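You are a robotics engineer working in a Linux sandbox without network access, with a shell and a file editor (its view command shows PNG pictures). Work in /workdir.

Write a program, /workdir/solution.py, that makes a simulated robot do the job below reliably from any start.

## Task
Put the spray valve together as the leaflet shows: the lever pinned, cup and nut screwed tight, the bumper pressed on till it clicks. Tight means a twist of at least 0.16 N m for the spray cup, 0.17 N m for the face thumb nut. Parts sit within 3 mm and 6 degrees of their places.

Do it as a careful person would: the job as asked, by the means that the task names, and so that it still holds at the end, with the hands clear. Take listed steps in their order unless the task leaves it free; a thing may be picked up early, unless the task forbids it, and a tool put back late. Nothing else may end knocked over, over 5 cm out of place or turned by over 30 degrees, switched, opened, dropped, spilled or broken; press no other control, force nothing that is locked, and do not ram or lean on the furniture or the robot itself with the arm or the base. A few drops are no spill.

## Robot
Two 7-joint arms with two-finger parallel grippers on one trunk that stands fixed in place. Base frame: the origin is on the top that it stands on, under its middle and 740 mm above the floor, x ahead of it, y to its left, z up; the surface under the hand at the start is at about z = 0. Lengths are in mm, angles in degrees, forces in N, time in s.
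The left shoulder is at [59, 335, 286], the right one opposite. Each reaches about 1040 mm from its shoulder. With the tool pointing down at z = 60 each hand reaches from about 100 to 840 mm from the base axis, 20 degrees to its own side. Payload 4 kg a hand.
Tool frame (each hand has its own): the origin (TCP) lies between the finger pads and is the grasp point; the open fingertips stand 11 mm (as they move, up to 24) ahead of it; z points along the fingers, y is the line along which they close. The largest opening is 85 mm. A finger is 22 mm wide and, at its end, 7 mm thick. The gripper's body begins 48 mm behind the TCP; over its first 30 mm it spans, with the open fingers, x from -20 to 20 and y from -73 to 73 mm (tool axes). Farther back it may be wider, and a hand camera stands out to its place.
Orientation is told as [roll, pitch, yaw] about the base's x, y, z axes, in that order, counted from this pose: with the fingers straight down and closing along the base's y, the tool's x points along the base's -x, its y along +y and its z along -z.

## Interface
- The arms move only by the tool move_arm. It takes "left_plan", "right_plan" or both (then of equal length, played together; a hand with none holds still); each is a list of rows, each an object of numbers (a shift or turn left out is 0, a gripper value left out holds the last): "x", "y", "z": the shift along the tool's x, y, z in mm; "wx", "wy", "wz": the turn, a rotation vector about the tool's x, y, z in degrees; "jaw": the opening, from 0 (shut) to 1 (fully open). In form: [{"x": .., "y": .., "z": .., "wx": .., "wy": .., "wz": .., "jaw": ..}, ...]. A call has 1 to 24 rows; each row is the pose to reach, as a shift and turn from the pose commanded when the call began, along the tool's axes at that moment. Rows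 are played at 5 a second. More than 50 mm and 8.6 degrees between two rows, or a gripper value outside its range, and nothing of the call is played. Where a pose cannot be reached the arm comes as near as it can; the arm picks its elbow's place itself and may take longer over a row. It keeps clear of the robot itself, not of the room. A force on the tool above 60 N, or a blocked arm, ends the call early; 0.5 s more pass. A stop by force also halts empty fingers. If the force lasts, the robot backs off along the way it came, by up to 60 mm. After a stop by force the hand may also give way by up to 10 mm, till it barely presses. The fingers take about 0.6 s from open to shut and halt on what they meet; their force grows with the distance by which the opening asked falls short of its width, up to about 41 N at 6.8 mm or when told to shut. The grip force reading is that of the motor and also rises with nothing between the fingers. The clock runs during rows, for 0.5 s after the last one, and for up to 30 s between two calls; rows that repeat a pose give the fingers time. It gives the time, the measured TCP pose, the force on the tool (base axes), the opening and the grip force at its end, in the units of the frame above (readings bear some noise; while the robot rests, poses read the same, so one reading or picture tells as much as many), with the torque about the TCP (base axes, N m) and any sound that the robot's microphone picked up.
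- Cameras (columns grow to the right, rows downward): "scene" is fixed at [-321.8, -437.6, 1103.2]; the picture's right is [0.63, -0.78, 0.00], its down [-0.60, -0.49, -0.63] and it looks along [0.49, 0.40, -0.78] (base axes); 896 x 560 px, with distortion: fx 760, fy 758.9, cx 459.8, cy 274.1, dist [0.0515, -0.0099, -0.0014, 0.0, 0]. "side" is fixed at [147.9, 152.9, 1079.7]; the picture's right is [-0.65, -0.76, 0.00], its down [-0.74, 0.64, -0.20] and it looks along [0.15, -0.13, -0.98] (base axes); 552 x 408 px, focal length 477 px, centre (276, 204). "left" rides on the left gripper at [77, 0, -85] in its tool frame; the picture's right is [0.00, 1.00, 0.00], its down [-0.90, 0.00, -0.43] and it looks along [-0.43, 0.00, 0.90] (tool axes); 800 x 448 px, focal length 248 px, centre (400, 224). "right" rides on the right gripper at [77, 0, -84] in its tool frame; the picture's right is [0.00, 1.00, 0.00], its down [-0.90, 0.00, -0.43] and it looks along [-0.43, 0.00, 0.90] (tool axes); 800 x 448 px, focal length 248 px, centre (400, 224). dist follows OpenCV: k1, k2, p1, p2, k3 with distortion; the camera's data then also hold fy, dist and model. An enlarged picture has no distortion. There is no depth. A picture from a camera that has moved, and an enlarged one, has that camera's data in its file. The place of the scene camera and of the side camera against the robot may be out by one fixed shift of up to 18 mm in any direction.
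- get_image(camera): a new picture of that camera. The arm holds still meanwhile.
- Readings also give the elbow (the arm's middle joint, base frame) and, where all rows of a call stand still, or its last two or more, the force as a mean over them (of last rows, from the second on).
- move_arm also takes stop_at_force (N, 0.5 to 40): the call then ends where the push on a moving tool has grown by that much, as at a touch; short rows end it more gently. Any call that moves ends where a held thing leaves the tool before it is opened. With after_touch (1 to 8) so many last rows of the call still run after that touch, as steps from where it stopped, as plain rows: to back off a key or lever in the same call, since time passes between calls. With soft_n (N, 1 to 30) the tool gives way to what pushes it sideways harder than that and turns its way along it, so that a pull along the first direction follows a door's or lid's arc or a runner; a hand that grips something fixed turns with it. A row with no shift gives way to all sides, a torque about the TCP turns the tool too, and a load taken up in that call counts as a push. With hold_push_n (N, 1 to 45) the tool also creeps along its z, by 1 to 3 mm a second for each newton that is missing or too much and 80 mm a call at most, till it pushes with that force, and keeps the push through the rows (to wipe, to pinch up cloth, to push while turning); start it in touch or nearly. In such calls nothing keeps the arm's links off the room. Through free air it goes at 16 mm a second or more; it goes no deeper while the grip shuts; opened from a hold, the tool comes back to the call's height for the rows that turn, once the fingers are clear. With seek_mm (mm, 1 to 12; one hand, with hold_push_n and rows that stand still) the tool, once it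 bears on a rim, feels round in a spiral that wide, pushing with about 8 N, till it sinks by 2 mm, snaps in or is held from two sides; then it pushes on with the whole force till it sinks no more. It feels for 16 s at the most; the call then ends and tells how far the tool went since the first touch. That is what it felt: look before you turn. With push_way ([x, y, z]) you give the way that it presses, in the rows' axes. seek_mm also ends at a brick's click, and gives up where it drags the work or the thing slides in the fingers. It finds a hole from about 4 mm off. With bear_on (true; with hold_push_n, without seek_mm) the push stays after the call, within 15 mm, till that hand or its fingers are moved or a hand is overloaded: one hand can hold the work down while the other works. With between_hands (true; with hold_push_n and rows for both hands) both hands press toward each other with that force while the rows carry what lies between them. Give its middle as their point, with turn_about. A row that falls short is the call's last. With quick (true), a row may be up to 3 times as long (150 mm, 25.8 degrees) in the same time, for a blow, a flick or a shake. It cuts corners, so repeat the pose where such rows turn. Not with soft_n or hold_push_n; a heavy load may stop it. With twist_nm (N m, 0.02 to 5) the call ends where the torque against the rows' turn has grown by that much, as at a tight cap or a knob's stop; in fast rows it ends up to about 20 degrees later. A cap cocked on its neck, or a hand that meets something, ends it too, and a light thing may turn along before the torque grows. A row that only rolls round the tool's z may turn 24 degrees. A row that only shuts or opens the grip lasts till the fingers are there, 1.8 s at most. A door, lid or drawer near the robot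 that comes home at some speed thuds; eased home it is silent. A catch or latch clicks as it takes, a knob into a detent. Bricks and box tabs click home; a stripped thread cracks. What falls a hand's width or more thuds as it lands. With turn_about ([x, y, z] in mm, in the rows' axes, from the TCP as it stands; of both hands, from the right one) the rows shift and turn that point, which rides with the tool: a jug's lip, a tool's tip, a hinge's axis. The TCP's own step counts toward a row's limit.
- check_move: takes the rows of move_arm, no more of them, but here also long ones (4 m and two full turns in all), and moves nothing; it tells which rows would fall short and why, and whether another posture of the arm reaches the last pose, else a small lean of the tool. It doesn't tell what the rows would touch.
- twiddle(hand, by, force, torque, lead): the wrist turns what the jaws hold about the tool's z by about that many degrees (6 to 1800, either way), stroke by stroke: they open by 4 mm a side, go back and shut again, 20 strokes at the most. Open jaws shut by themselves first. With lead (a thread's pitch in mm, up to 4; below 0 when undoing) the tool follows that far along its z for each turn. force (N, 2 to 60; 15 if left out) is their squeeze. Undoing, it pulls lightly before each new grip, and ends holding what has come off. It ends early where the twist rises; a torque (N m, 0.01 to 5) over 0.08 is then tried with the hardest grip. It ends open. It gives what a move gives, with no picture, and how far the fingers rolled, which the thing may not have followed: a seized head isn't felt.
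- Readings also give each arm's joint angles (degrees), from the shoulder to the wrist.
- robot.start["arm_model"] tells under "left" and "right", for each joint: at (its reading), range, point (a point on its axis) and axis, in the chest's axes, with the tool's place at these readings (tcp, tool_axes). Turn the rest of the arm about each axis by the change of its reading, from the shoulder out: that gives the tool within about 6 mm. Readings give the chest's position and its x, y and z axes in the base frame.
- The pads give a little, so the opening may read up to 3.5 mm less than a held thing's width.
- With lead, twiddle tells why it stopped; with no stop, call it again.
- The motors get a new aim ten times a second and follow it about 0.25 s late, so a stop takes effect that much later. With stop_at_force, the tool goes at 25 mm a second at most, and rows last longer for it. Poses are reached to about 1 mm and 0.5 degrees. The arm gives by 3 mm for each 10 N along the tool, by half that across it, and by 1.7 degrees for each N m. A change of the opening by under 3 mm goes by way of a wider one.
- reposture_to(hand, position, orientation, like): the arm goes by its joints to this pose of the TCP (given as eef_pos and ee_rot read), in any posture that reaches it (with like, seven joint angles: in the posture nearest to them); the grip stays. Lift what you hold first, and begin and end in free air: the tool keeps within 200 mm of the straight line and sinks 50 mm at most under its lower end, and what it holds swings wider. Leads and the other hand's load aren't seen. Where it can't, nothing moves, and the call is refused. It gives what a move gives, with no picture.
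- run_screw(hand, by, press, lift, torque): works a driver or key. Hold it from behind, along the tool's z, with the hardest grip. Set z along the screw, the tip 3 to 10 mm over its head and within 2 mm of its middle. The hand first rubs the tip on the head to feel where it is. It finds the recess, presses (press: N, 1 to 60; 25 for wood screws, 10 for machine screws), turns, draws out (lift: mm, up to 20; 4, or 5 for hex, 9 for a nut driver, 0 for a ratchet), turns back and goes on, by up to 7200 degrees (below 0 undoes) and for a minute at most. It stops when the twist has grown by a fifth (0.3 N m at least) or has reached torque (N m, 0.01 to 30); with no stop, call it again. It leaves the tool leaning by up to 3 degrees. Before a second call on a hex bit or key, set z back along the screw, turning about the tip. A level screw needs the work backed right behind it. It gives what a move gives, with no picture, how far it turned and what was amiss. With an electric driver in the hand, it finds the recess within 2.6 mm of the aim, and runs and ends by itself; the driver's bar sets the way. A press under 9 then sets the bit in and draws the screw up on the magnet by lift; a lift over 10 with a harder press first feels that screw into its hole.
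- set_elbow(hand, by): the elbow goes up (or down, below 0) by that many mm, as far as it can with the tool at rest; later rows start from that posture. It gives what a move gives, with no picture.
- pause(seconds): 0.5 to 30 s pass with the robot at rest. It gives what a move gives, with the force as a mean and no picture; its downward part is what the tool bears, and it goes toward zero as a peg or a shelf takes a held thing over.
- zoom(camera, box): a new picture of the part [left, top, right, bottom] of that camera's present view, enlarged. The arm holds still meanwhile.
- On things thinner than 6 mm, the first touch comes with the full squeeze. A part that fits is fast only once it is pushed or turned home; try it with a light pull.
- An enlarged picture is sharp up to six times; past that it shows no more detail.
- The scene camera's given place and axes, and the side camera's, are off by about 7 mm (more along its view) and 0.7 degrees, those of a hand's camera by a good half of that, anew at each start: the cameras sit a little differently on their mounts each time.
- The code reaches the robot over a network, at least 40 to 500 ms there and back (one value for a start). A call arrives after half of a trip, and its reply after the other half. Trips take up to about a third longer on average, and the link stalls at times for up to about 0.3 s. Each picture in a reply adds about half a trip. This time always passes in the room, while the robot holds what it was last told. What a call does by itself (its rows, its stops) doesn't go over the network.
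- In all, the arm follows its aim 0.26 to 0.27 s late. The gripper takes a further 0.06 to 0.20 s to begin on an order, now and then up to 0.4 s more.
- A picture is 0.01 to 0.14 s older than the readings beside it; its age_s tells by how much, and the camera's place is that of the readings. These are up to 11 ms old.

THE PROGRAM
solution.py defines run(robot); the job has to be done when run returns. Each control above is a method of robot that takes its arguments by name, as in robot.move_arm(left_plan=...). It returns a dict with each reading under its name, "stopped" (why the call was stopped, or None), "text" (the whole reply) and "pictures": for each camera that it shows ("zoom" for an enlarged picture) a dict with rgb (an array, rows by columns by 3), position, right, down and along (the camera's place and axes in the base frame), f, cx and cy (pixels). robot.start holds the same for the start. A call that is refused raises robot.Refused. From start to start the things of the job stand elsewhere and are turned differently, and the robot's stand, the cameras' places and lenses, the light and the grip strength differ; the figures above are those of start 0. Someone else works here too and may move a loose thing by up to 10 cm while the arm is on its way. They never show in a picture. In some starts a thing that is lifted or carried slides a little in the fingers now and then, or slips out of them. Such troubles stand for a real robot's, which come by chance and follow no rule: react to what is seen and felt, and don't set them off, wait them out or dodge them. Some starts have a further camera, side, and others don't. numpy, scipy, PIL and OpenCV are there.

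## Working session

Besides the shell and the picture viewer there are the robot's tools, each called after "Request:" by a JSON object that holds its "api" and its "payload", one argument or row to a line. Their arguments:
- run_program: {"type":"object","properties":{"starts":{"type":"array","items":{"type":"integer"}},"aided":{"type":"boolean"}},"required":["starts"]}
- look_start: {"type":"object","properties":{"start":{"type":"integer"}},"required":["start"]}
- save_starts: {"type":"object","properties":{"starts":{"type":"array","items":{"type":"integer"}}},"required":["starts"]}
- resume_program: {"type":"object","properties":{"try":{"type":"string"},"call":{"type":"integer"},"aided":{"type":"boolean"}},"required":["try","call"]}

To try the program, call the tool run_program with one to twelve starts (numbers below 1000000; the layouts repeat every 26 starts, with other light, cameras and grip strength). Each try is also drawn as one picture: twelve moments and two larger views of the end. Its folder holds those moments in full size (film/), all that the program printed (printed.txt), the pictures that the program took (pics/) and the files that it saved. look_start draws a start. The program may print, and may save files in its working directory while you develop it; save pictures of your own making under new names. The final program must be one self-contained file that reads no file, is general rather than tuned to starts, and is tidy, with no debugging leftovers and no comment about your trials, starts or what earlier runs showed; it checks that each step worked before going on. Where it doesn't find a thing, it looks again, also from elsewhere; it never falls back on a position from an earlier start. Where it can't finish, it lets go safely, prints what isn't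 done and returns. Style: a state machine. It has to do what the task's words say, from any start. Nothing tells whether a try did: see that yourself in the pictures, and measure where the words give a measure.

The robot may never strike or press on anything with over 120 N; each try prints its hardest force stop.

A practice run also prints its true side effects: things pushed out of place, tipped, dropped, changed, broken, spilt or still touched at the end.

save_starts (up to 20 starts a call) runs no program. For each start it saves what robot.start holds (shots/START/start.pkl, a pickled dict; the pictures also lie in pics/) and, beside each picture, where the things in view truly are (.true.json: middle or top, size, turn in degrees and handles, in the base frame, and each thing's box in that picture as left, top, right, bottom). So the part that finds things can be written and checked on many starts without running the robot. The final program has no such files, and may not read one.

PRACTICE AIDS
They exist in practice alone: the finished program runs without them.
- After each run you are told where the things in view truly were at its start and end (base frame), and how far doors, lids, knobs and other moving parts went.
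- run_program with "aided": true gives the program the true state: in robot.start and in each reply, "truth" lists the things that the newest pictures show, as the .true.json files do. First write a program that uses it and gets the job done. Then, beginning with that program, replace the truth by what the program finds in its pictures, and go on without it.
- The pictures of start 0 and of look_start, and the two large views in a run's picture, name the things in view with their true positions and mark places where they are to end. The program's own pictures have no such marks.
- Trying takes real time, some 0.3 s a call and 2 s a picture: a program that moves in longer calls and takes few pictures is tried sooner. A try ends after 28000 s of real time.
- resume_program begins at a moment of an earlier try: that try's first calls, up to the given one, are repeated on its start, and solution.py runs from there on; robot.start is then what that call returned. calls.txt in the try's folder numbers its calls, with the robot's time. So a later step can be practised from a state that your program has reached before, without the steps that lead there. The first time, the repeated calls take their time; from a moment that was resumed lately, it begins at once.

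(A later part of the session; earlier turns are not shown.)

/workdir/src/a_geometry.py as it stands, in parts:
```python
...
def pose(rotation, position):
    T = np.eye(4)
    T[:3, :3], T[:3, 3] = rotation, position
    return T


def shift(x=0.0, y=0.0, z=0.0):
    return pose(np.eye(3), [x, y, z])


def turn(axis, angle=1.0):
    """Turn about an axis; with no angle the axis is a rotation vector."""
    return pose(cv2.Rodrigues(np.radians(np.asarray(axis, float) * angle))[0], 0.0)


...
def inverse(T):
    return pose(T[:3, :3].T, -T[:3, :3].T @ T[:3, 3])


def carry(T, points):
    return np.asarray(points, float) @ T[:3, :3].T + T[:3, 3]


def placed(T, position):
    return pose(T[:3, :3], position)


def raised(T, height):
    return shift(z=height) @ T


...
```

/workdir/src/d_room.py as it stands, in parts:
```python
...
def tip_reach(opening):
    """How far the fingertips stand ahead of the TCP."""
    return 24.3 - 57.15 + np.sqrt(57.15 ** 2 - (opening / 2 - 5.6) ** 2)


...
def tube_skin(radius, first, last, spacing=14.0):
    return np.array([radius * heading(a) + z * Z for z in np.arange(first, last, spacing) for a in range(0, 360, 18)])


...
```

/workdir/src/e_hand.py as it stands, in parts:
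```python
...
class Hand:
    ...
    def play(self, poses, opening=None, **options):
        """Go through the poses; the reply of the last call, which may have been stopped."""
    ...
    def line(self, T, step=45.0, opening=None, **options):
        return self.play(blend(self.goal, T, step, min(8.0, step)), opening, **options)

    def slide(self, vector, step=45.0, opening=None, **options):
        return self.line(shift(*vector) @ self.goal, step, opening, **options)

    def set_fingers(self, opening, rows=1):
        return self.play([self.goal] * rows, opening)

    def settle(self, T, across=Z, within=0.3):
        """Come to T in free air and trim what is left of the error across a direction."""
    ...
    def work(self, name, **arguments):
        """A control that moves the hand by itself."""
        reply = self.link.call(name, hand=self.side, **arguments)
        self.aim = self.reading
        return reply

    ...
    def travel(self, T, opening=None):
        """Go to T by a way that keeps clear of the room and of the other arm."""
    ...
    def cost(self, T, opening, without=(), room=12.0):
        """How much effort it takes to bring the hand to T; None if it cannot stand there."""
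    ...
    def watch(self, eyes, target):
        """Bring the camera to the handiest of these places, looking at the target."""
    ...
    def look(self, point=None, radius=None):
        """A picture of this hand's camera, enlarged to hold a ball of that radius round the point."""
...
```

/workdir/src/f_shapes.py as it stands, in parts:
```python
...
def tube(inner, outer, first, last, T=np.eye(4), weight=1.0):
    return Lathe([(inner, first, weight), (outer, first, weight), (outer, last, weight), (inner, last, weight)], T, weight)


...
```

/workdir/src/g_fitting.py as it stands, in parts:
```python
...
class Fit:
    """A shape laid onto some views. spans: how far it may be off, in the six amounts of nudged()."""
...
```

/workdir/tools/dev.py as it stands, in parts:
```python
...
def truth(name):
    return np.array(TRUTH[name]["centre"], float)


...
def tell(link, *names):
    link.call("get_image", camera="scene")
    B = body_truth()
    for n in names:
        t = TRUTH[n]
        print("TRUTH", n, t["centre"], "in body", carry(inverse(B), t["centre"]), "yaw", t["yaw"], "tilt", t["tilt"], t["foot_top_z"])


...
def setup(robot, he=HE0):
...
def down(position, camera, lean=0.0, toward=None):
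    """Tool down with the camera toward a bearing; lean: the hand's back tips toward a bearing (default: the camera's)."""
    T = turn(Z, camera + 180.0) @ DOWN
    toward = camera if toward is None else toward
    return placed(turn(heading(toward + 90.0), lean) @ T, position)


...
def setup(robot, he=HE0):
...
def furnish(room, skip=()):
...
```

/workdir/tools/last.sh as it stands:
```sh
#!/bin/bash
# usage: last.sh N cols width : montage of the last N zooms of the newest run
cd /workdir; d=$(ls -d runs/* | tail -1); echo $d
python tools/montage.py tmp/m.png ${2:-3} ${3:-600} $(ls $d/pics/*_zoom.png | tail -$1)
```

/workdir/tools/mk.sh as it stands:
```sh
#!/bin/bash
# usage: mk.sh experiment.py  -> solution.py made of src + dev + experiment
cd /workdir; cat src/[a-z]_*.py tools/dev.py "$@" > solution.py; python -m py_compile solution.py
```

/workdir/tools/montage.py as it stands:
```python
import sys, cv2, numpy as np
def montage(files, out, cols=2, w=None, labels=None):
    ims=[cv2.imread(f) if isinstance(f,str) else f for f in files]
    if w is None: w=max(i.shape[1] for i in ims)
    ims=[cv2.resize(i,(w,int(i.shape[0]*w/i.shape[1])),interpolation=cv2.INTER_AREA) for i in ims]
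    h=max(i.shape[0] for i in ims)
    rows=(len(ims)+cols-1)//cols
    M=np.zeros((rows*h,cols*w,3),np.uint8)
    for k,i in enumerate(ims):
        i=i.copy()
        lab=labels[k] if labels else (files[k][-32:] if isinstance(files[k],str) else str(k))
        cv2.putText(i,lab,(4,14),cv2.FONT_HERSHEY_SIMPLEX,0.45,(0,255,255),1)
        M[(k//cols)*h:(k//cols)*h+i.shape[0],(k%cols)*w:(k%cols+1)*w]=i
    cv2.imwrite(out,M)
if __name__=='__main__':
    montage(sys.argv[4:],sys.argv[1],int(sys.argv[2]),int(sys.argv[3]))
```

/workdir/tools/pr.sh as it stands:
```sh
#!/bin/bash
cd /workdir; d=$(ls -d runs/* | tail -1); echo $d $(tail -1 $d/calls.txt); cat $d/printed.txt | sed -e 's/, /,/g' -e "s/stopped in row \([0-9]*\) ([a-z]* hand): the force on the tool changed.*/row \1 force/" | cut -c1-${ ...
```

Request:
{"api": "resume_program", "payload": {
  "try": "022_start0",
  "call": 198,
  "aided": true
}}

```text
start 0: the program ran to its end; ended at 275 s after 31 calls; force stops 0; side effects: sprayer lever is still touched; sprayer pin is still touched; picture: runs/023_start0/film.png
truly, at the start (base frame, mm): spray valve body middle [421.0, 144.0, 90.0], turned 163.0 degrees; hold-open ring middle [414.0, 519.0, 15.0], turned -91.0 degrees; valve cartridge middle [291.0, 403.0, 19.0], turned -1.0 degrees; squeeze lever middle [358.0, -79.0, 20.0], turned -90.0 degrees; pivot pin middle [299.0, 510.0, 18.0], turned -91.0 degrees; mesh strainer middle [502.0, 287.0, 7.0], turned 71.0 degrees; flow restrictor middle [541.0, 225.0, 5.0], turned 80.0 degrees; face gasket middle [380.0, -190.0, 15.0], turned -90.0 degrees; spray face middle [261.0, 35.0, 6.0], turned -53.0 degrees; spray cup middle [274.0, -230.0, 27.0], turned -7.0 degrees; face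 thumb nut middle [490.0, -33.0, 12.0], turned -107.0 degrees; rubber bumper middle [510.0, 381.0, 15.0], turned -46.0 degrees; spray valve leaflet middle [672.0, 149.0, 133.0], turned -90.0 degrees; grey parts tray middle [390.0, -135.0, 7.0], turned -90.0 degrees; grey parts tray middle [383.0, 459.0, 9.0], turned -91.0 degrees
truly, at the end (base frame, mm): spray valve body middle [330.0, 126.0, 90.0], turned 0.0 degrees; hold-open ring middle [329.0, 126.0, 22.0], turned -124.0 degrees; valve cartridge middle [353.0, 127.0, 130.0], turned -178.0 degrees; squeeze lever middle [419.0, 127.0, 140.0], turned 0.0 degrees; pivot pin middle [368.0, 87.0, 157.0], turned 0.0 degrees; mesh strainer middle [502.0, 287.0, 7.0], turned 71.0 degrees; flow restrictor middle [541.0, 225.0, 5.0], turned 80.0 degrees; face gasket middle [380.0, -190.0, 15.0], turned -90.0 degrees; spray face middle [261.0, 35.0, 6.0], turned -53.0 degrees; spray cup middle [274.0, -230.0, 27.0], turned -7.0 degrees; face thumb nut middle [490.0, -33.0, 12.0], turned -107.0 degrees; rubber bumper middle [510.0, 381.0, 15.0], turned -46.0 degrees; spray valve leaflet middle [672.0, 149.0, 133.0], turned -90.0 degrees; grey parts tray middle [390.0, -135.0, 7.0], turned -90.0 degrees; grey parts tray middle [383.0, 459.0, 9.0], turned -91.0 degrees
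': 1.2} p=[368.3, 82.1, 175.9] r=[0.0, -0.2, -90.2] F=[0.4, -4.2, -1.9] M=[-0.1, 0.02, 0.0] w=15.7 g=40 q=[65, 22, 36, 108, -17, 54, -110] t=256 (4.1s)
   END tip [ -0.63 -11.5   -2.56] R force [-0.4  0.2 -1.1]
#20 get_image scene
TRUTH pin [369.0, 90.0, 154.0] in body [ 39. -36. 154.] yaw 0.0 tilt 89 [146.0, 163.0]
TRUTH body [330.0, 126.0, 90.0] in body [ 0.  0. 90.] yaw 0.0 tilt 0 [0.0, 180.0]
#21 mv l1  p=[369.1, 80.0, 175.9] r=[-0.2, 0.1, -90.1] F=[-0.3, -1.8, -0.1] M=[0.01, -0.01, 0.0] w=15.7 g=41 q=[65, 23, 36, 107, -17, 54, -111] t=257 (1.6s)
#22 mv l1  p=[371.8, 80.7, 178.8] r=[-0.2, 0.1, -89.6] F=[0.5, -0.5, 0.2] M=[-0.02, -0.01, 0.0] w=15.7 g=41 q=[65, 23, 37, 107, -16, 55, -111] t=258 (1.5s)
TRY seek 2.5 0 tip [  2.46 -12.79   0.51]
#23 mv l3 {'hold_push_n': 4, 'push_way': [1, 0, 0], 'seek_mm': 4} p=[368.6, 103.2, 180.3] r=[0.0, -0.8, -89.6] F=[0.1, -0.6, 0.6] M=[-0.03, -0.01, 0.01] w=15.7 g=41 q=[63, 20, 37, 110, -16, 53, -108] t=265 (14.3s) STOP: stopped in row 3 (left hand): it sank and bears again, or is held from two sides
    TEXT: the left tool went since the first touch: [-3.1, 21.3, 2.0]
   END tip [-0.66  9.38  1.5 ] R force [ 0.4 -0.3 -0.9]
#24 get_image scene
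TRUTH pin [368.0, 111.0, 158.0] in body [ 38. -15. 158.] yaw 0.0 tilt 88 [150.0, 167.0]
TRUTH body [330.0, 126.0, 90.0] in body [ 0.  0. 90.] yaw 0.0 tilt 0 [0.0, 180.0]
#25 mv l7  p=[368.4, 79.4, 179.9] r=[0.0, -0.8, -89.7] F=[-0.6, 0.0, 0.2] M=[-0.01, 0.01, 0.03] w=15.7 g=41 q=[65, 22, 36, 108, -17, 54, -111] t=267 (3.8s)
#26 mv l1  p=[367.3, 80.1, 181.0] r=[0.0, -0.1, -90.1] F=[-0.4, 0.3, 0.1] M=[0.01, 0.04, -0.02] w=15.7 g=41 q=[66, 22, 36, 108, -16, 54, -111] t=268 (1.4s)
TRY seek -1.5 3 tip [ -1.68 -13.46   2.59]
#27 mv l3 {'hold_push_n': 4, 'push_way': [1, 0, 0], 'seek_mm': 4} p=[368.4, 103.3, 180.4] r=[1.1, -0.8, -90.0] F=[-0.4, -1.4, 0.3] M=[-0.02, 0.02, 0.03] w=15.7 g=41 q=[64, 20, 37, 111, -15, 51, -109] t=273 (11.2s) STOP: stopped in row 3 (left hand): it sank and bears again, or is held from two sides
    TEXT: the left tool went since the first touch: [0.5, 13.5, -0.4]
   END tip [-0.24  9.48  1.6 ] R force [-0.1  0.  -1.1]
#28 get_image scene
TRUTH pin [369.0, 111.0, 158.0] in body [ 39. -15. 158.] yaw 0.0 tilt 88 [150.0, 167.0]
TRUTH body [330.0, 126.0, 90.0] in body [ 0.  0. 90.] yaw 0.0 tilt 0 [0.0, 180.0]
#29 mv l7  p=[368.0, 78.9, 178.9] r=[1.1, -0.8, -90.0] F=[-0.6, -0.2, -1.8] M=[0.02, 0.0, 0.02] w=15.7 g=41 q=[66, 21, 36, 109, -16, 52, -112] t=275 (4.6s)
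```

```bash
cd /workdir; tools/pr.sh 200 400| grep -E "runs|TRY|END|soft|push|TEXT|TRUTH|eye|Error|REFUSED"
```

```text
runs/023_start0 229 275.2 s move_arm
TRY soft 1.5 0 tip [  1.53 -13.78  -0.32]
#3 mv l14 {'stop_at_force': 6,'soft_n': 1.2} p=[370.8,82.0,178.5] r=[0.3,-0.1,-90.2] F=[0.1,-0.5,-1.1] M=[-0.03,-0.01,-0.02] w=15.7 g=40 q=[66,22,37,108,-16,54,-110] t=242 (3.7s) STOP: row 7 force
   END tip [  1.98 -11.56   0.09] R force [ 0.5  0.  -0.7]
TRUTH pin [371.0,90.0,157.0] in body [ 41. -36. 157.] yaw 0.0 tilt 89 [149.0,165.0]
TRUTH body [330.0,126.0,90.0] in body [ 0.  0. 90.] yaw 0.0 tilt 0 [0.0,180.0]
TRY soft 0 -1.5 tip [ -0.36 -13.86  -1.61]
#7 mv l14 {'stop_at_force': 6,'soft_n': 1.2} p=[368.6,82.1,177.1] r=[0.1,-0.2,-90.4] F=[-0.4,0.5,-0.3] M=[-0.03,0.0,0.01] w=15.7 g=41 q=[66,22,37,108,-16,53,-110] t=245 (3.4s) STOP: row 7 force
   END tip [ -0.18 -11.5   -1.36] R force [ 0.  -0.3 -0.9]
TRUTH pin [369.0,90.0,155.0] in body [ 39. -36. 155.] yaw 0.0 tilt 89 [147.0,164.0]
TRUTH body [330.0,126.0,90.0] in body [ 0.  0. 90.] yaw 0.0 tilt 0 [0.0,180.0]
TRY soft -2.2 0 tip [ -2.96 -13.7    0.84]
#11 mv l14 {'stop_at_force': 6,'soft_n': 1.2} p=[366.5,82.3,179.1] r=[0.2,-0.6,-90.0] F=[-0.5,-0.7,0.1] M=[0.01,-0.01,-0.02] w=15.7 g=41 q=[66,22,37,109,-17,53,-111] t=249 (3.3s) STOP: row 7 force
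   END tip [ -2.47 -11.44   0.41] R force [ 0.7 -0.4 -0.6]
TRUTH pin [367.0,90.0,157.0] in body [ 37. -36. 157.] yaw 0.0 tilt 88 [149.0,166.0]
TRUTH body [330.0,126.0,90.0] in body [ 0.  0. 90.] yaw 0.0 tilt 0 [0.0,180.0]
TRY push 1.5 0 tip [  1.96 -13.59  -0.19]
#15 mv l8 {'hold_push_n': 4,'push_way': [1,0,0],'soft_n': 1.2} p=[371.0,82.4,178.9] r=[0.2,-0.6,-90.1] F=[-0.5,-4.3,-1.0] M=[-0.15,0.01,0.01] w=15.7 g=41 q=[65,22,37,108,-17,53,-110] t=252 (4.9s)
   END tip [  2.09 -11.34   0.21] R force [ 0.  -0.4 -0.2]
TRUTH pin [371.0,90.0,157.0] in body [ 41. -36. 157.] yaw 0.0 tilt 88 [149.0,166.0]
TRUTH body [330.0,126.0,90.0] in body [ 0.  0. 90.] yaw 0.0 tilt 0 [0.0,180.0]
TRY push 0 -2 tip [ -0.35 -12.05  -2.54]
#19 mv l8 {'hold_push_n': 4,'push_way': [1,0,0],'soft_n': 1.2} p=[368.3,82.1,175.9] r=[0.0,-0.2,-90.2] F=[0.4,-4.2,-1.9] M=[-0.1,0.02,0.0] w=15.7 g=40 q=[65,22,36,108,-17,54,-110] t=256 (4.1s)
   END tip [ -0.63 -11.5   -2.56] R force [-0.4  0.2 -1.1]
TRUTH pin [369.0,90.0,154.0] in body [ 39. -36. 154.] yaw 0.0 tilt 89 [146.0,163.0]
TRUTH body [330.0,126.0,90.0] in body [ 0.  0. 90.] yaw 0.0 tilt 0 [0.0,180.0]
TRY seek 2.5 0 tip [  2.46 -12.79   0.51]
#23 mv l3 {'hold_push_n': 4,'push_way': [1,0,0],'seek_mm': 4} p=[368.6,103.2,180.3] r=[0.0,-0.8,-89.6] F=[0.1,-0.6,0.6] M=[-0.03,-0.01,0.01] w=15.7 g=41 q=[63,20,37,110,-16,53,-108] t=265 (14.3s) STOP: stopped in row 3 (left hand): it sank and bears again,or is held from two sides
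    TEXT: the left tool went since the first touch: [-3.1,21.3,2.0]
   END tip [-0.66  9.38  1.5 ] R force [ 0.4 -0.3 -0.9]
TRUTH pin [368.0,111.0,158.0] in body [ 38. -15. 158.] yaw 0.0 tilt 88 [150.0,167.0]
TRUTH body [330.0,126.0,90.0] in body [ 0.  0. 90.] yaw 0.0 tilt 0 [0.0,180.0]
TRY seek -1.5 3 tip [ -1.68 -13.46   2.59]
#27 mv l3 {'hold_push_n': 4,'push_way': [1,0,0],'seek_mm': 4} p=[368.4,103.3,180.4] r=[1.1,-0.8,-90.0] F=[-0.4,-1.4,0.3] M=[-0.02,0.02,0.03] w=15.7 g=41 q=[64,20,37,111,-15,51,-109] t=273 (11.2s) STOP: stopped in row 3 (left hand): it sank and bears again,or is held from two sides
    TEXT: the left tool went since the first touch: [0.5,13.5,-0.4]
   END tip [-0.24  9.48  1.6 ] R force [-0.1  0.  -1.1]
TRUTH pin [369.0,111.0,158.0] in body [ 39. -15. 158.] yaw 0.0 tilt 88 [150.0,167.0]
TRUTH body [330.0,126.0,90.0] in body [ 0.  0. 90.] yaw 0.0 tilt 0 [0.0,180.0]
```

```bash
cd /workdir; grep -n "" runs/023_start0/calls.txt | tail -4; cat > exp/e9.py <<'EOF'

def best_down(H, position, opening, without, bearings=range(0, 360, 15)):
    c = [(H.cost(down(position, b), opening, without, 1.0), b) for b in bearings]
    return min(x for x in c if x[0] is not None)[1]

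def run(robot):
    link, L, R = setup(robot)
    H = np.array([369.0, 126.2, 158.0])
    B2 = shift(330.7, 126.3)
    L.set_fingers(24)
    L.slide([0, -30, 0], 10)
    L.look(H, 25)
    L.set_fingers(0)
    L.slide([0, 18, 0], 2, stop_at_force=5)
    L.look(H, 25)
    tell(link, "pin", "lever", "body")
    L.slide([0, -8, 0], 8)
    L.slide([0, 0, 90])
    R.set_fingers(15)
    hinge = shift(*H)
    start = R.pose
    path = [hinge @ turn(Y, 52 * s) @ inverse(hinge) @ start @ shift(z=16) @ turn(Y, -25 * min(1, 1.5 * s)) @ shift(z=-16) for s in np.linspace(0, 1, 14)[1:]]
    print([p[:3, 2] for p in path[-1:]])
    R.play(path)
    L.look(H, 60)
    R.set_fingers(24)
    R.line(R.goal @ shift(z=-60), 20)
    R.look(carry(B2, [45, 0, 110]), 60)
    tell(link, "pin", "lever", "body", "cartridge")
    furnish(L.room)
    R.watch([carry(B2, [-20, -140, 230])], carry(B2, [0, 0, 180]))
    for name, height, grip, depth in (("strainer", 14, 5.5, 7), ("restrictor", 10, 5, 4)):
        c = truth(name)
        z = height - grip + tip_reach(13)
        b = best_down(L, [c[0], c[1], z], 26, [name])
        P = down([c[0], c[1], z], b)
        L.travel(raised(P, 45), 26)
        v = L.look(c, 20)
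        F = Fit([tube(0, 6.5, 0, height)], shift(c[0], c[1]), [v], [2, 2, 0, 0, 0, 0]); print("FIT", F.support, F.pose[:3, 3])
        P = placed(P, [*F.pose[:2, 3], z])
        L.line(P, 15, stop_at_force=5)
        L.look(c, 20)
        L.set_fingers(0)
        held = inverse(L.pose) @ F.pose
        held[1, 3] = 0
        furnish(L.room, [name])
        L.slide([0, 0, 30], 10)
        L.look(carry(L.pose @ held, [0, 0, 5]), 20)
        b = best_down(L, carry(B2, [0, 0, 230]), 13, [])
        at = lambda h: placed(down([0, 0, 0], b), carry(B2, [0, 0, 179.6 + h]) - carry(down([0, 0, 0], b), held[:3, 3]))
        L.travel(at(25))
        L.settle(at(3))
        L.look(carry(B2, [0, 0, 182]), 20); R.look(carry(B2, [0, 0, 182]), 20)
        L.slide([0, 0, -3 - depth], 1.5, stop_at_force=4)
        R.look(carry(B2, [0, 0, 182]), 20)
        L.set_fingers(22)
        L.slide([0, 0, 30], 15)
        L.look(carry(B2, [0, 0, 178]), 20); R.look(carry(B2, [0, 0, 182]), 20)
        tell(link, name)
EOF
tools/mk.sh exp/e9.py
```

```text
226:226 267.6 s move_arm
227:227 273.0 s move_arm
228:228 273.1 s get_image
229:229 275.2 s move_arm
```

Request:
{"api": "resume_program", "payload": {
  "try": "023_start0",
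  "call": 227,
  "aided": true
}}

```text
start 0: the program ran to its end; ended at 341 s after 65 calls; force stops 0; side effects: none; picture: runs/024_start0/film.png
truly, at the start (base frame, mm): spray valve body middle [421.0, 144.0, 90.0], turned 163.0 degrees; hold-open ring middle [414.0, 519.0, 15.0], turned -91.0 degrees; valve cartridge middle [291.0, 403.0, 19.0], turned -1.0 degrees; squeeze lever middle [358.0, -79.0, 20.0], turned -90.0 degrees; pivot pin middle [299.0, 510.0, 18.0], turned -91.0 degrees; mesh strainer middle [502.0, 287.0, 7.0], turned 71.0 degrees; flow restrictor middle [541.0, 225.0, 5.0], turned 80.0 degrees; face gasket middle [380.0, -190.0, 15.0], turned -90.0 degrees; spray face middle [261.0, 35.0, 6.0], turned -53.0 degrees; spray cup middle [274.0, -230.0, 27.0], turned -7.0 degrees; face thumb nut middle [490.0, -33.0, 12.0], turned -107.0 degrees; rubber bumper middle [510.0, 381.0, 15.0], turned -46.0 degrees; spray valve leaflet middle [672.0, 149.0, 133.0], turned -90.0 degrees; grey parts tray middle [390.0, -135.0, 7.0], turned -90.0 degrees; grey parts tray middle [383.0, 459.0, 9.0], turned -91.0 degrees
truly, at the end (base frame, mm): spray valve body middle [330.0, 126.0, 90.0], turned 0.0 degrees; hold-open ring middle [329.0, 126.0, 22.0], turned -124.0 degrees; valve cartridge middle [353.0, 127.0, 130.0], turned 102.0 degrees; squeeze lever middle [377.0, 126.0, 104.0], turned 0.0 degrees; pivot pin middle [369.0, 120.0, 158.0], turned 0.0 degrees; mesh strainer middle [330.0, 126.0, 163.0], turned 3.0 degrees; flow restrictor middle [331.0, 126.0, 175.0], turned 55.0 degrees; face gasket middle [380.0, -190.0, 15.0], turned -90.0 degrees; spray face middle [261.0, 35.0, 6.0], turned -53.0 degrees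; spray cup middle [274.0, -230.0, 27.0], turned -7.0 degrees; rubber bumper middle [510.0, 381.0, 15.0], turned -46.0 degrees; grey parts tray middle [390.0, -135.0, 7.0], turned -90.0 degrees; spray valve leaflet middle [672.0, 149.0, 133.0], turned -90.0 degrees; grey parts tray middle [383.0, 459.0, 9.0], turned -91.0 degrees
34.0] r=[-0.1, 0.1, -105.1] F=[-0.3, -0.2, 0.6] M=[0.04, 0.03, 0.0] w=22.4 g=0 q=[37, 9, 0, 111, 0, 60, -111] t=319 (0.9s)
#40 zoom left
#41 zoom right
#42 get_image scene
TRUTH strainer [330.0, 126.0, 163.0] in body [  0.   0. 163.] yaw 4.0 tilt 0 [156.0, 170.0]
#43 rp l  p=[330.2, 127.3, 304.3] r=[-0.1, 0.1, -105.1] F=[-1.6, -0.5, -0.6] M=[-0.01, -0.03, 0.01] w=22.4 g=0 q=[37, 5, 0, 101, 0, 73, -111] t=322 (1.4s)
#44 rp l  p=[540.9, 225.5, 74.2] r=[-0.2, 0.0, -60.1] F=[0.3, 1.4, -0.8] M=[-0.01, 0.0, 0.03] w=22.4 g=0 q=[13, 40, 2, 95, -2, 44, -130] t=324 (1.2s)
#45 mv l1  p=[540.8, 225.4, 74.2] r=[-0.1, 0.0, -60.1] F=[-0.6, 0.7, -0.1] M=[-0.03, 0.04, 0.01] w=26.6 g=0 q=[13, 40, 2, 95, -2, 44, -130] t=325 (0.7s)
#46 zoom left
FIT 0.7229928351225458 [540.52 225.21  -0.  ]
#47 mv l3 {'stop_at_force': 5} p=[539.8, 225.2, 30.3] r=[-0.1, 0.0, -60.1] F=[-0.2, 0.2, 0.6] M=[-0.01, 0.0, 0.02] w=26.6 g=0 q=[13, 44, 2, 96, -2, 38, -129] t=328 (1.4s)
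#48 zoom left
#49 mv l1  p=[539.9, 225.2, 30.4] r=[-0.1, 0.0, -60.1] F=[0.6, -1.1, 0.5] M=[0.0, 0.01, 0.01] w=12.7 g=41 q=[13, 44, 2, 96, -2, 38, -129] t=330 (1.0s)
#50 mv l3  p=[540.2, 225.3, 60.8] r=[-0.1, -0.1, -60.1] F=[-0.3, 0.9, 0.1] M=[0.01, -0.03, 0.01] w=12.7 g=41 q=[13, 41, 2, 96, -2, 42, -129] t=331 (1.0s)
#51 zoom left
#52 rp l  p=[331.5, 126.2, 345.4] r=[0.1, 0.0, -90.1] F=[0.2, 0.2, 0.0] M=[-0.01, 0.0, -0.03] w=12.7 g=41 q=[34, 4, -2, 95, 0, 80, -126] t=334 (2.5s)
#53 rp l  p=[330.9, 126.5, 235.0] r=[0.0, 0.0, -90.0] F=[-0.3, 0.0, 0.6] M=[-0.02, -0.03, 0.06] w=12.7 g=40 q=[34, 9, -2, 110, 0, 60, -127] t=336 (1.3s)
#54 mv l2  p=[331.4, 126.5, 214.1] r=[0.0, 0.0, -90.0] F=[-0.2, 0.4, -0.3] M=[-0.01, -0.03, 0.01] w=12.7 g=41 q=[34, 10, -2, 113, 0, 56, -127] t=337 (0.8s)
#55 zoom left
#56 zoom right
#57 mv l5 {'stop_at_force': 4} p=[331.2, 125.7, 210.3] r=[0.0, 0.0, -90.0] F=[-0.7, 0.4, -0.1] M=[0.01, -0.03, 0.02] w=12.7 g=41 q=[34, 11, -2, 113, 0, 55, -127] t=339 (1.4s) STOP: stopped in row 5 (left hand): the force on the tool changed by as much as was asked
#58 zoom right
#59 mv l1  p=[331.1, 125.8, 210.3] r=[0.0, 0.0, -90.0] F=[-0.3, 0.8, -0.4] M=[0.02, 0.0, 0.02] w=21.8 g=0 q=[34, 11, -2, 113, 0, 55, -127] t=340 (0.8s)
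#60 mv l2  p=[331.1, 126.1, 239.9] r=[0.1, 0.0, -90.0] F=[0.3, 0.2, -0.1] M=[0.01, 0.02, 0.0] w=21.8 g=0 q=[34, 8, -2, 110, 0, 60, -127] t=341 (0.6s)
#61 zoom left
#62 zoom right
#63 get_image scene
TRUTH restrictor [331.0, 126.0, 175.0] in body [  1.   0. 175.] yaw 55.0 tilt 0 [170.0, 180.0]
```

```bash
cd /workdir; tools/pr.sh 200 200| grep -vE "zoom|get_image|rp "; tools/last.sh 20 4 480
```

```text
#1 mv l1  p=[368.6,103.2,181.4] r=[0.2,-1.1,-90.0] F=[0.6,0.2,0.3] M=[0.03,0.01,0.02] w=23.5 g=0 q=[63,20,36,111,-16,52,-108] t=277 (1.9s)
#2 mv l3  p=[367.8,74.0,181.3] r=[0.2,-1.0,-90.0] F=[0.7,0.5,0.5] M=[-0.03,-0.02,-0.01] w=23.5 g=0 q=[65,22,36,107,-16,54,-112] t=278 (1.8s)
#4 mv l1  p=[368.0,74.0,181.2] r=[0.2,-1.1,-90.0] F=[0.1,-1.0,-0.5] M=[0.0,0.01,-0.02] w=0.2 g=33 q=[65,22,35,107,-17,54,-111] t=279 (1.3s)
#5 mv l9 {'stop_at_force': 5} p=[367.9,85.6,181.8] r=[0.2,-1.4,-90.1] F=[0.4,-1.2,-0.3] M=[0.02,0.01,-0.01] w=0.2 g=31 q=[64,21,36,109,-16,53,-110] t=281 (3.6s) STOP: row 9 force
TRUTH pin [369.0,120.0,158.0] in body [ 39.  -6. 158.] yaw 1.0 tilt 90 [149.0,167.0]
TRUTH lever [419.0,127.0,140.0] in body [ 89.   1. 140.] yaw 0.0 tilt 60 [95.0,186.0]
TRUTH body [330.0,126.0,90.0] in body [ 0.  0. 90.] yaw 0.0 tilt 0 [0.0,180.0]
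#8 mv l1  p=[368.5,77.4,182.3] r=[0.2,-1.3,-90.1] F=[0.4,0.2,0.2] M=[0.0,0.0,0.0] w=0.2 g=33 q=[65,21,35,108,-16,54,-111] t=282 (1.3s)
#9 mv l2  p=[367.7,77.6,270.7] r=[0.3,-1.4,-90.1] F=[-0.3,-0.5,-0.2] M=[0.01,0.0,0.02] w=0.2 g=33 q=[67,15,37,98,-11,68,-117] t=283 (1.4s)
#10 mv r1  p=[457.0,108.6,130.7] r=[90.1,25.4,0.2] F=[-0.2,-0.1,-0.4] M=[-0.01,0.02,0.02] w=14.7 g=1 q=[5,70,-17,106,-100,73,-116] t=284 (1.3s)
[array([ 0.09, 0.91,-0.41])]
#11 mv r13  p=[399.7,109.6,77.7] r=[27.8,62.2,-65.2] F=[-0.5,-0.4,0.3] M=[0.01,-0.01,0.04] w=14.7 g=0 q=[5,61,-29,123,-127,44,-148] t=288 (4.5s)
#13 mv r1  p=[399.6,109.6,78.7] r=[27.8,62.2,-65.1] F=[-0.2,0.3,0.2] M=[0.02,0.04,0.0] w=23.9 g=0 q=[5,61,-29,123,-127,44,-148] t=289 (1.5s)
#14 mv r3  p=[392.8,55.3,102.5] r=[27.8,62.1,-65.1] F=[0.0,0.1,0.1] M=[0.01,-0.01,-0.03] w=23.9 g=0 q=[-2,57,-29,129,-120,44,-150] t=290 (1.6s)
TRUTH pin [369.0,120.0,158.0] in body [ 39.  -6. 158.] yaw 0.0 tilt 90 [149.0,167.0]
TRUTH lever [377.0,126.0,104.0] in body [ 47.   0. 104.] yaw 0.0 tilt 2 [43.0,165.0]
TRUTH body [330.0,126.0,90.0] in body [ 0.  0. 90.] yaw 0.0 tilt 0 [0.0,180.0]
TRUTH cartridge [353.0,127.0,130.0] in body [ 23.   1. 130.] yaw 99.0 tilt 90 [120.0,141.0]
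#19 mv r1  p=[340.9,77.2,168.0] r=[94.3,59.3,9.2] F=[-0.1,-0.7,-0.9] M=[0.03,0.02,-0.05] w=85.3 g=0 q=[-4,71,-28,124,-96,65,-135] t=296 (0.9s)
#22 mv l1  p=[502.2,287.5,77.8] r=[-0.1,-0.1,-45.0] F=[0.7,0.5,0.2] M=[-0.04,0.01,0.01] w=25.9 g=0 q=[23,37,26,105,-23,42,-118] t=302 (0.9s)
FIT 0.6495144500994883 [501.66 287.34  -0.  ]
#24 mv l4 {'stop_at_force': 5} p=[501.0,287.2,31.6] r=[-0.1,-0.1,-44.9] F=[-0.2,0.4,-0.1] M=[-0.01,-0.01,0.0] w=25.9 g=0 q=[20,41,23,107,-26,36,-115] t=304 (1.8s)
#26 mv l1  p=[500.9,287.6,31.5] r=[-0.1,-0.1,-44.9] F=[0.2,-0.4,-0.4] M=[0.03,-0.02,0.01] w=13.3 g=41 q=[20,41,23,107,-26,36,-115] t=306 (1.1s)
#27 mv l3  p=[500.9,287.4,62.6] r=[-0.1,-0.1,-44.9] F=[0.0,-0.7,0.8] M=[-0.04,0.0,0.0] w=13.3 g=41 q=[22,38,25,106,-24,40,-117] t=307 (1.6s)
#31 mv l2  p=[329.8,126.6,213.8] r=[-0.2,0.1,-105.1] F=[-0.1,0.1,-0.7] M=[0.0,-0.02,-0.01] w=13.3 g=40 q=[37,10,0,113,0,56,-111] t=314 (0.8s)
#32 mv l1  p=[330.8,127.3,214.1] r=[-0.2,0.1,-105.1] F=[0.0,0.1,0.7] M=[0.02,-0.01,-0.01] w=13.3 g=41 q=[37,10,0,113,0,56,-111] t=314 (0.8s)
#33 mv l1  p=[330.6,127.3,214.0] r=[-0.2,0.1,-105.1] F=[0.6,-0.5,0.5] M=[0.05,0.0,0.01] w=13.3 g=41 q=[37,10,0,113,0,56,-111] t=315 (0.8s)
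#36 mv l7 {'stop_at_force': 4} p=[330.8,126.9,204.3] r=[-0.2,0.1,-105.1] F=[0.5,0.6,1.7] M=[-0.05,-0.02,-0.03] w=13.3 g=41 q=[37,11,0,114,0,54,-111] t=317 (1.7s)
#38 mv l1  p=[330.7,127.2,203.5] r=[-0.2,0.1,-105.1] F=[0.6,-0.5,0.3] M=[0.0,-0.04,-0.02] w=22.4 g=0 q=[37,11,0,114,0,54,-111] t=318 (1.2s)
#39 mv l2  p=[330.3,127.2,234.0] r=[-0.1,0.1,-105.1] F=[-0.3,-0.2,0.6] M=[0.04,0.03,0.0] w=22.4 g=0 q=[37,9,0,111,0,60,-111] t=319 (0.9s)
TRUTH strainer [330.0,126.0,163.0] in body [  0.   0. 163.] yaw 4.0 tilt 0 [156.0,170.0]
#45 mv l1  p=[540.8,225.4,74.2] r=[-0.1,0.0,-60.1] F=[-0.6,0.7,-0.1] M=[-0.03,0.04,0.01] w=26.6 g=0 q=[13,40,2,95,-2,44,-130] t=325 (0.7s)
FIT 0.7229928351225458 [540.52 225.21  -0.  ]
#47 mv l3 {'stop_at_force': 5} p=[539.8,225.2,30.3] r=[-0.1,0.0,-60.1] F=[-0.2,0.2,0.6] M=[-0.01,0.0,0.02] w=26.6 g=0 q=[13,44,2,96,-2,38,-129] t=328 (1.4s)
#49 mv l1  p=[539.9,225.2,30.4] r=[-0.1,0.0,-60.1] F=[0.6,-1.1,0.5] M=[0.0,0.01,0.01] w=12.7 g=41 q=[13,44,2,96,-2,38,-129] t=330 (1.0s)
#50 mv l3  p=[540.2,225.3,60.8] r=[-0.1,-0.1,-60.1] F=[-0.3,0.9,0.1] M=[0.01,-0.03,0.01] w=12.7 g=41 q=[13,41,2,96,-2,42,-129] t=331 (1.0s)
#54 mv l2  p=[331.4,126.5,214.1] r=[0.0,0.0,-90.0] F=[-0.2,0.4,-0.3] M=[-0.01,-0.03,0.01] w=12.7 g=41 q=[34,10,-2,113,0,56,-127] t=337 (0.8s)
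#57 mv l5 {'stop_at_force': 4} p=[331.2,125.7,210.3] r=[0.0,0.0,-90.0] F=[-0.7,0.4,-0.1] M=[0.01,-0.03,0.02] w=12.7 g=41 q=[34,11,-2,113,0,55,-127] t=339 (1.4s) STOP: row 5 force
#59 mv l1  p=[331.1,125.8,210.3] r=[0.0,0.0,-90.0] F=[-0.3,0.8,-0.4] M=[0.02,0.0,0.02] w=21.8 g=0 q=[34,11,-2,113,0,55,-127] t=340 (0.8s)
#60 mv l2  p=[331.1,126.1,239.9] r=[0.1,0.0,-90.0] F=[0.3,0.2,-0.1] M=[0.01,0.02,0.0] w=21.8 g=0 q=[34,8,-2,110,0,60,-127] t=341 (0.6s)
TRUTH restrictor [331.0,126.0,175.0] in body [  1.   0. 175.] yaw 55.0 tilt 0 [170.0,180.0]
runs/024_start0
```

View /workdir/tmp/m.png

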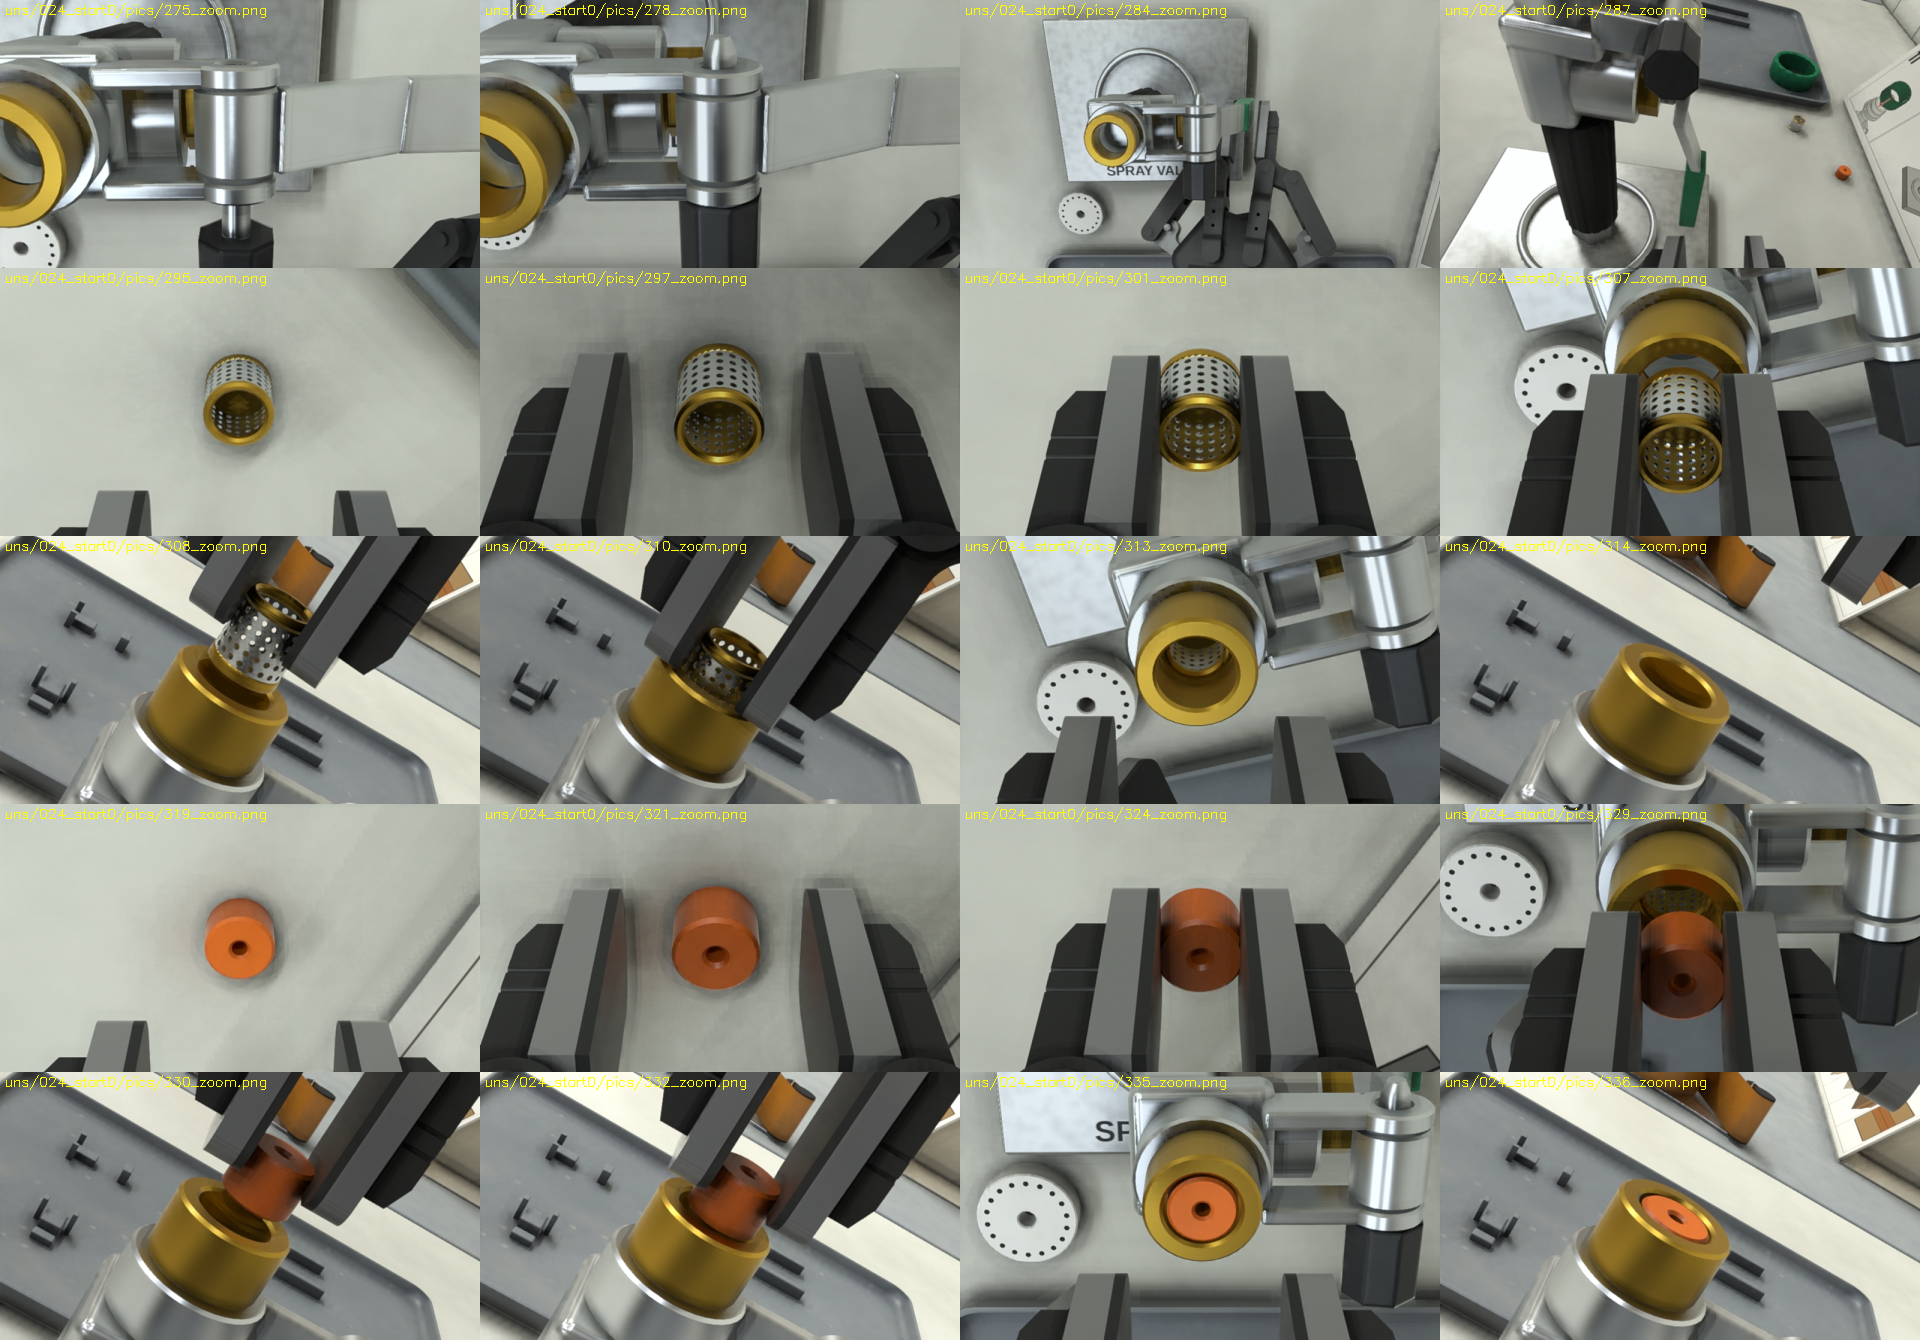

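```bash
cd /workdir; tail -1 runs/024_start0/calls.txt; cat >> tools/dev.py <<'EOF'


def best_down(H, position, opening, without, bearings=range(0, 360, 15)):
    c = [(H.cost(down(position, b), opening, without, 1.0), b) for b in bearings]
    return min(x for x in c if x[0] is not None)[1]
EOF
cat > exp/e10.py <<'EOF'

def run(robot):
    link, L, R = setup(robot)
    B2 = shift(330.4, 126.3)
    tell(link, "body")
    furnish(L.room)
    top = carry(B2, [0, 0, 190])
    c = truth("cup")
    z = 4 + 23 + tip_reach(47)
    b = best_down(R, [c[0], c[1], z], 70, ["cup"])
    P = down([c[0], c[1], z], b)
    R.travel(raised(P, 55), 70)
    v = R.look(c, 40)
    L.watch([carry(B2, [0, 150, 215]), carry(B2, [-60, 140, 215])], top)
    R.line(P, 15, stop_at_force=5)
    R.look(c, 40)
    R.set_fingers(0)
    held = inverse(R.pose) @ shift(c[0], c[1], 4)
    held[1, 3] = 0
    furnish(L.room, ["cup"])
    R.slide([0, 0, 30], 10)
    R.look(carry(R.pose @ held, [0, 0, 25]), 40)
    R.load = carry(held, tube_skin(27, 0, 31, 15))
    b = best_down(R, carry(B2, [0, 0, 260]), 47, [], [0, 30, -30, 60])
    at = lambda h: placed(down([0, 0, 0], b), carry(B2, [0, 0, 179.6 + h]) - carry(down([0, 0, 0], b), held[:3, 3]))
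    R.travel(at(25))
    R.line(at(4), 10)
    R.look(top + 15 * Z, 40); L.look(top + 10 * Z, 35)
    R.slide([0, 0, -12], 1.5, stop_at_force=5)
    L.look(top + 10 * Z, 35)
    tell(link, "cup")
    for k in range(2):
        r = R.work("twiddle", by=360, lead=1.5, torque=0.22)
        print(r["text"])
        L.look(top + 10 * Z, 35)
        tell(link, "cup", "body")
EOF
tools/mk.sh exp/e10.py
```

```text
292 341.0 s get_image
```

Request:
{"api": "resume_program", "payload": {
  "try": "024_start0",
  "call": 292,
  "aided": true
}}

```text
start 0: the program crashed; ended at 342 s after 3 calls; force stops 0; side effects: none; picture: runs/025_start0/film.png
truly, at the start (base frame, mm): spray valve body middle [421.0, 144.0, 90.0], turned 163.0 degrees; hold-open ring middle [414.0, 519.0, 15.0], turned -91.0 degrees; valve cartridge middle [291.0, 403.0, 19.0], turned -1.0 degrees; squeeze lever middle [358.0, -79.0, 20.0], turned -90.0 degrees; pivot pin middle [299.0, 510.0, 18.0], turned -91.0 degrees; mesh strainer middle [502.0, 287.0, 7.0], turned 71.0 degrees; flow restrictor middle [541.0, 225.0, 5.0], turned 80.0 degrees; face gasket middle [380.0, -190.0, 15.0], turned -90.0 degrees; spray face middle [261.0, 35.0, 6.0], turned -53.0 degrees; spray cup middle [274.0, -230.0, 27.0], turned -7.0 degrees; face thumb nut middle [490.0, -33.0, 12.0], turned -107.0 degrees; rubber bumper middle [510.0, 381.0, 15.0], turned -46.0 degrees; spray valve leaflet middle [672.0, 149.0, 133.0], turned -90.0 degrees; grey parts tray middle [390.0, -135.0, 7.0], turned -90.0 degrees; grey parts tray middle [383.0, 459.0, 9.0], turned -91.0 degrees
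truly, at the end (base frame, mm): spray valve body middle [330.0, 126.0, 90.0], turned 0.0 degrees; hold-open ring middle [329.0, 126.0, 22.0], turned -124.0 degrees; valve cartridge middle [353.0, 127.0, 130.0], turned 103.0 degrees; squeeze lever middle [377.0, 126.0, 104.0], turned 0.0 degrees; pivot pin middle [369.0, 120.0, 158.0], turned 0.0 degrees; mesh strainer middle [331.0, 126.0, 163.0], turned 4.0 degrees; flow restrictor middle [330.0, 127.0, 175.0], turned 34.0 degrees; face gasket middle [380.0, -190.0, 15.0], turned -90.0 degrees; spray face middle [261.0, 35.0, 6.0], turned -53.0 degrees; spray cup middle [274.0, -230.0, 27.0], turned -7.0 degrees; face thumb nut middle [490.0, -33.0, 12.0], turned -107.0 degrees; rubber bumper middle [510.0, 381.0, 15.0], turned -46.0 degrees; grey parts tray middle [390.0, -135.0, 7.0], turned -90.0 degrees; spray valve leaflet middle [672.0, 149.0, 133.0], turned -90.0 degrees; grey parts tray middle [383.0, 459.0, 9.0], turned -91.0 degrees
#1 get_image scene
TRUTH body [330.0, 126.0, 90.0] in body [ 0.  0. 90.] yaw 0.0 tilt 0 [0.0, 180.0]
Traceback (most recent call last):
  File "solution.py", line 1038, in run
    b = best_down(R, [c[0], c[1], z], 70, ["cup"])
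  File "solution.py", line 1028, in best_down
    return min(x for x in c if x[0] is not None)[1]
           ~~~^^^^^^^^^^^^^^^^^^^^^^^^^^^^^^^^^^
ValueError: min() iterable argument is empty
```

```bash
cd /workdir; tools/pr.sh 200 400| grep -vE "zoom|get_image|rp |^left_|^right_|^chest|^truth"; tools/last.sh 8 3 640
```

```text
TRUTH body [330.0,126.0,90.0] in body [ 0.  0. 90.] yaw 0.0 tilt 0 [0.0,180.0]
Traceback (most recent call last):
  File "solution.py",line 1038,in run
    b = best_down(R,[c[0],c[1],z],70,["cup"])
  File "solution.py",line 1028,in best_down
    return min(x for x in c if x[0] is not None)[1]
           ~~~^^^^^^^^^^^^^^^^^^^^^^^^^^^^^^^^^^
ValueError: min() iterable argument is empty
runs/025_start0ls: cannot access 'runs/025_start0/pics/*_zoom.png': No such file or directory
Traceback (most recent call last):
  File "/workdir/tools/montage.py", line 16, in <module>
    montage(sys.argv[4:],sys.argv[1],int(sys.argv[2]),int(sys.argv[3]))
    ~~~~~~~^^^^^^^^^^^^^^^^^^^^^^^^^^^^^^^^^^^^^^^^^^^^^^^^^^^^^^^^^^^^
  File "/workdir/tools/montage.py", line 6, in montage
    h=max(i.shape[0] for i in ims)
ValueError: max() iterable argument is empty
```

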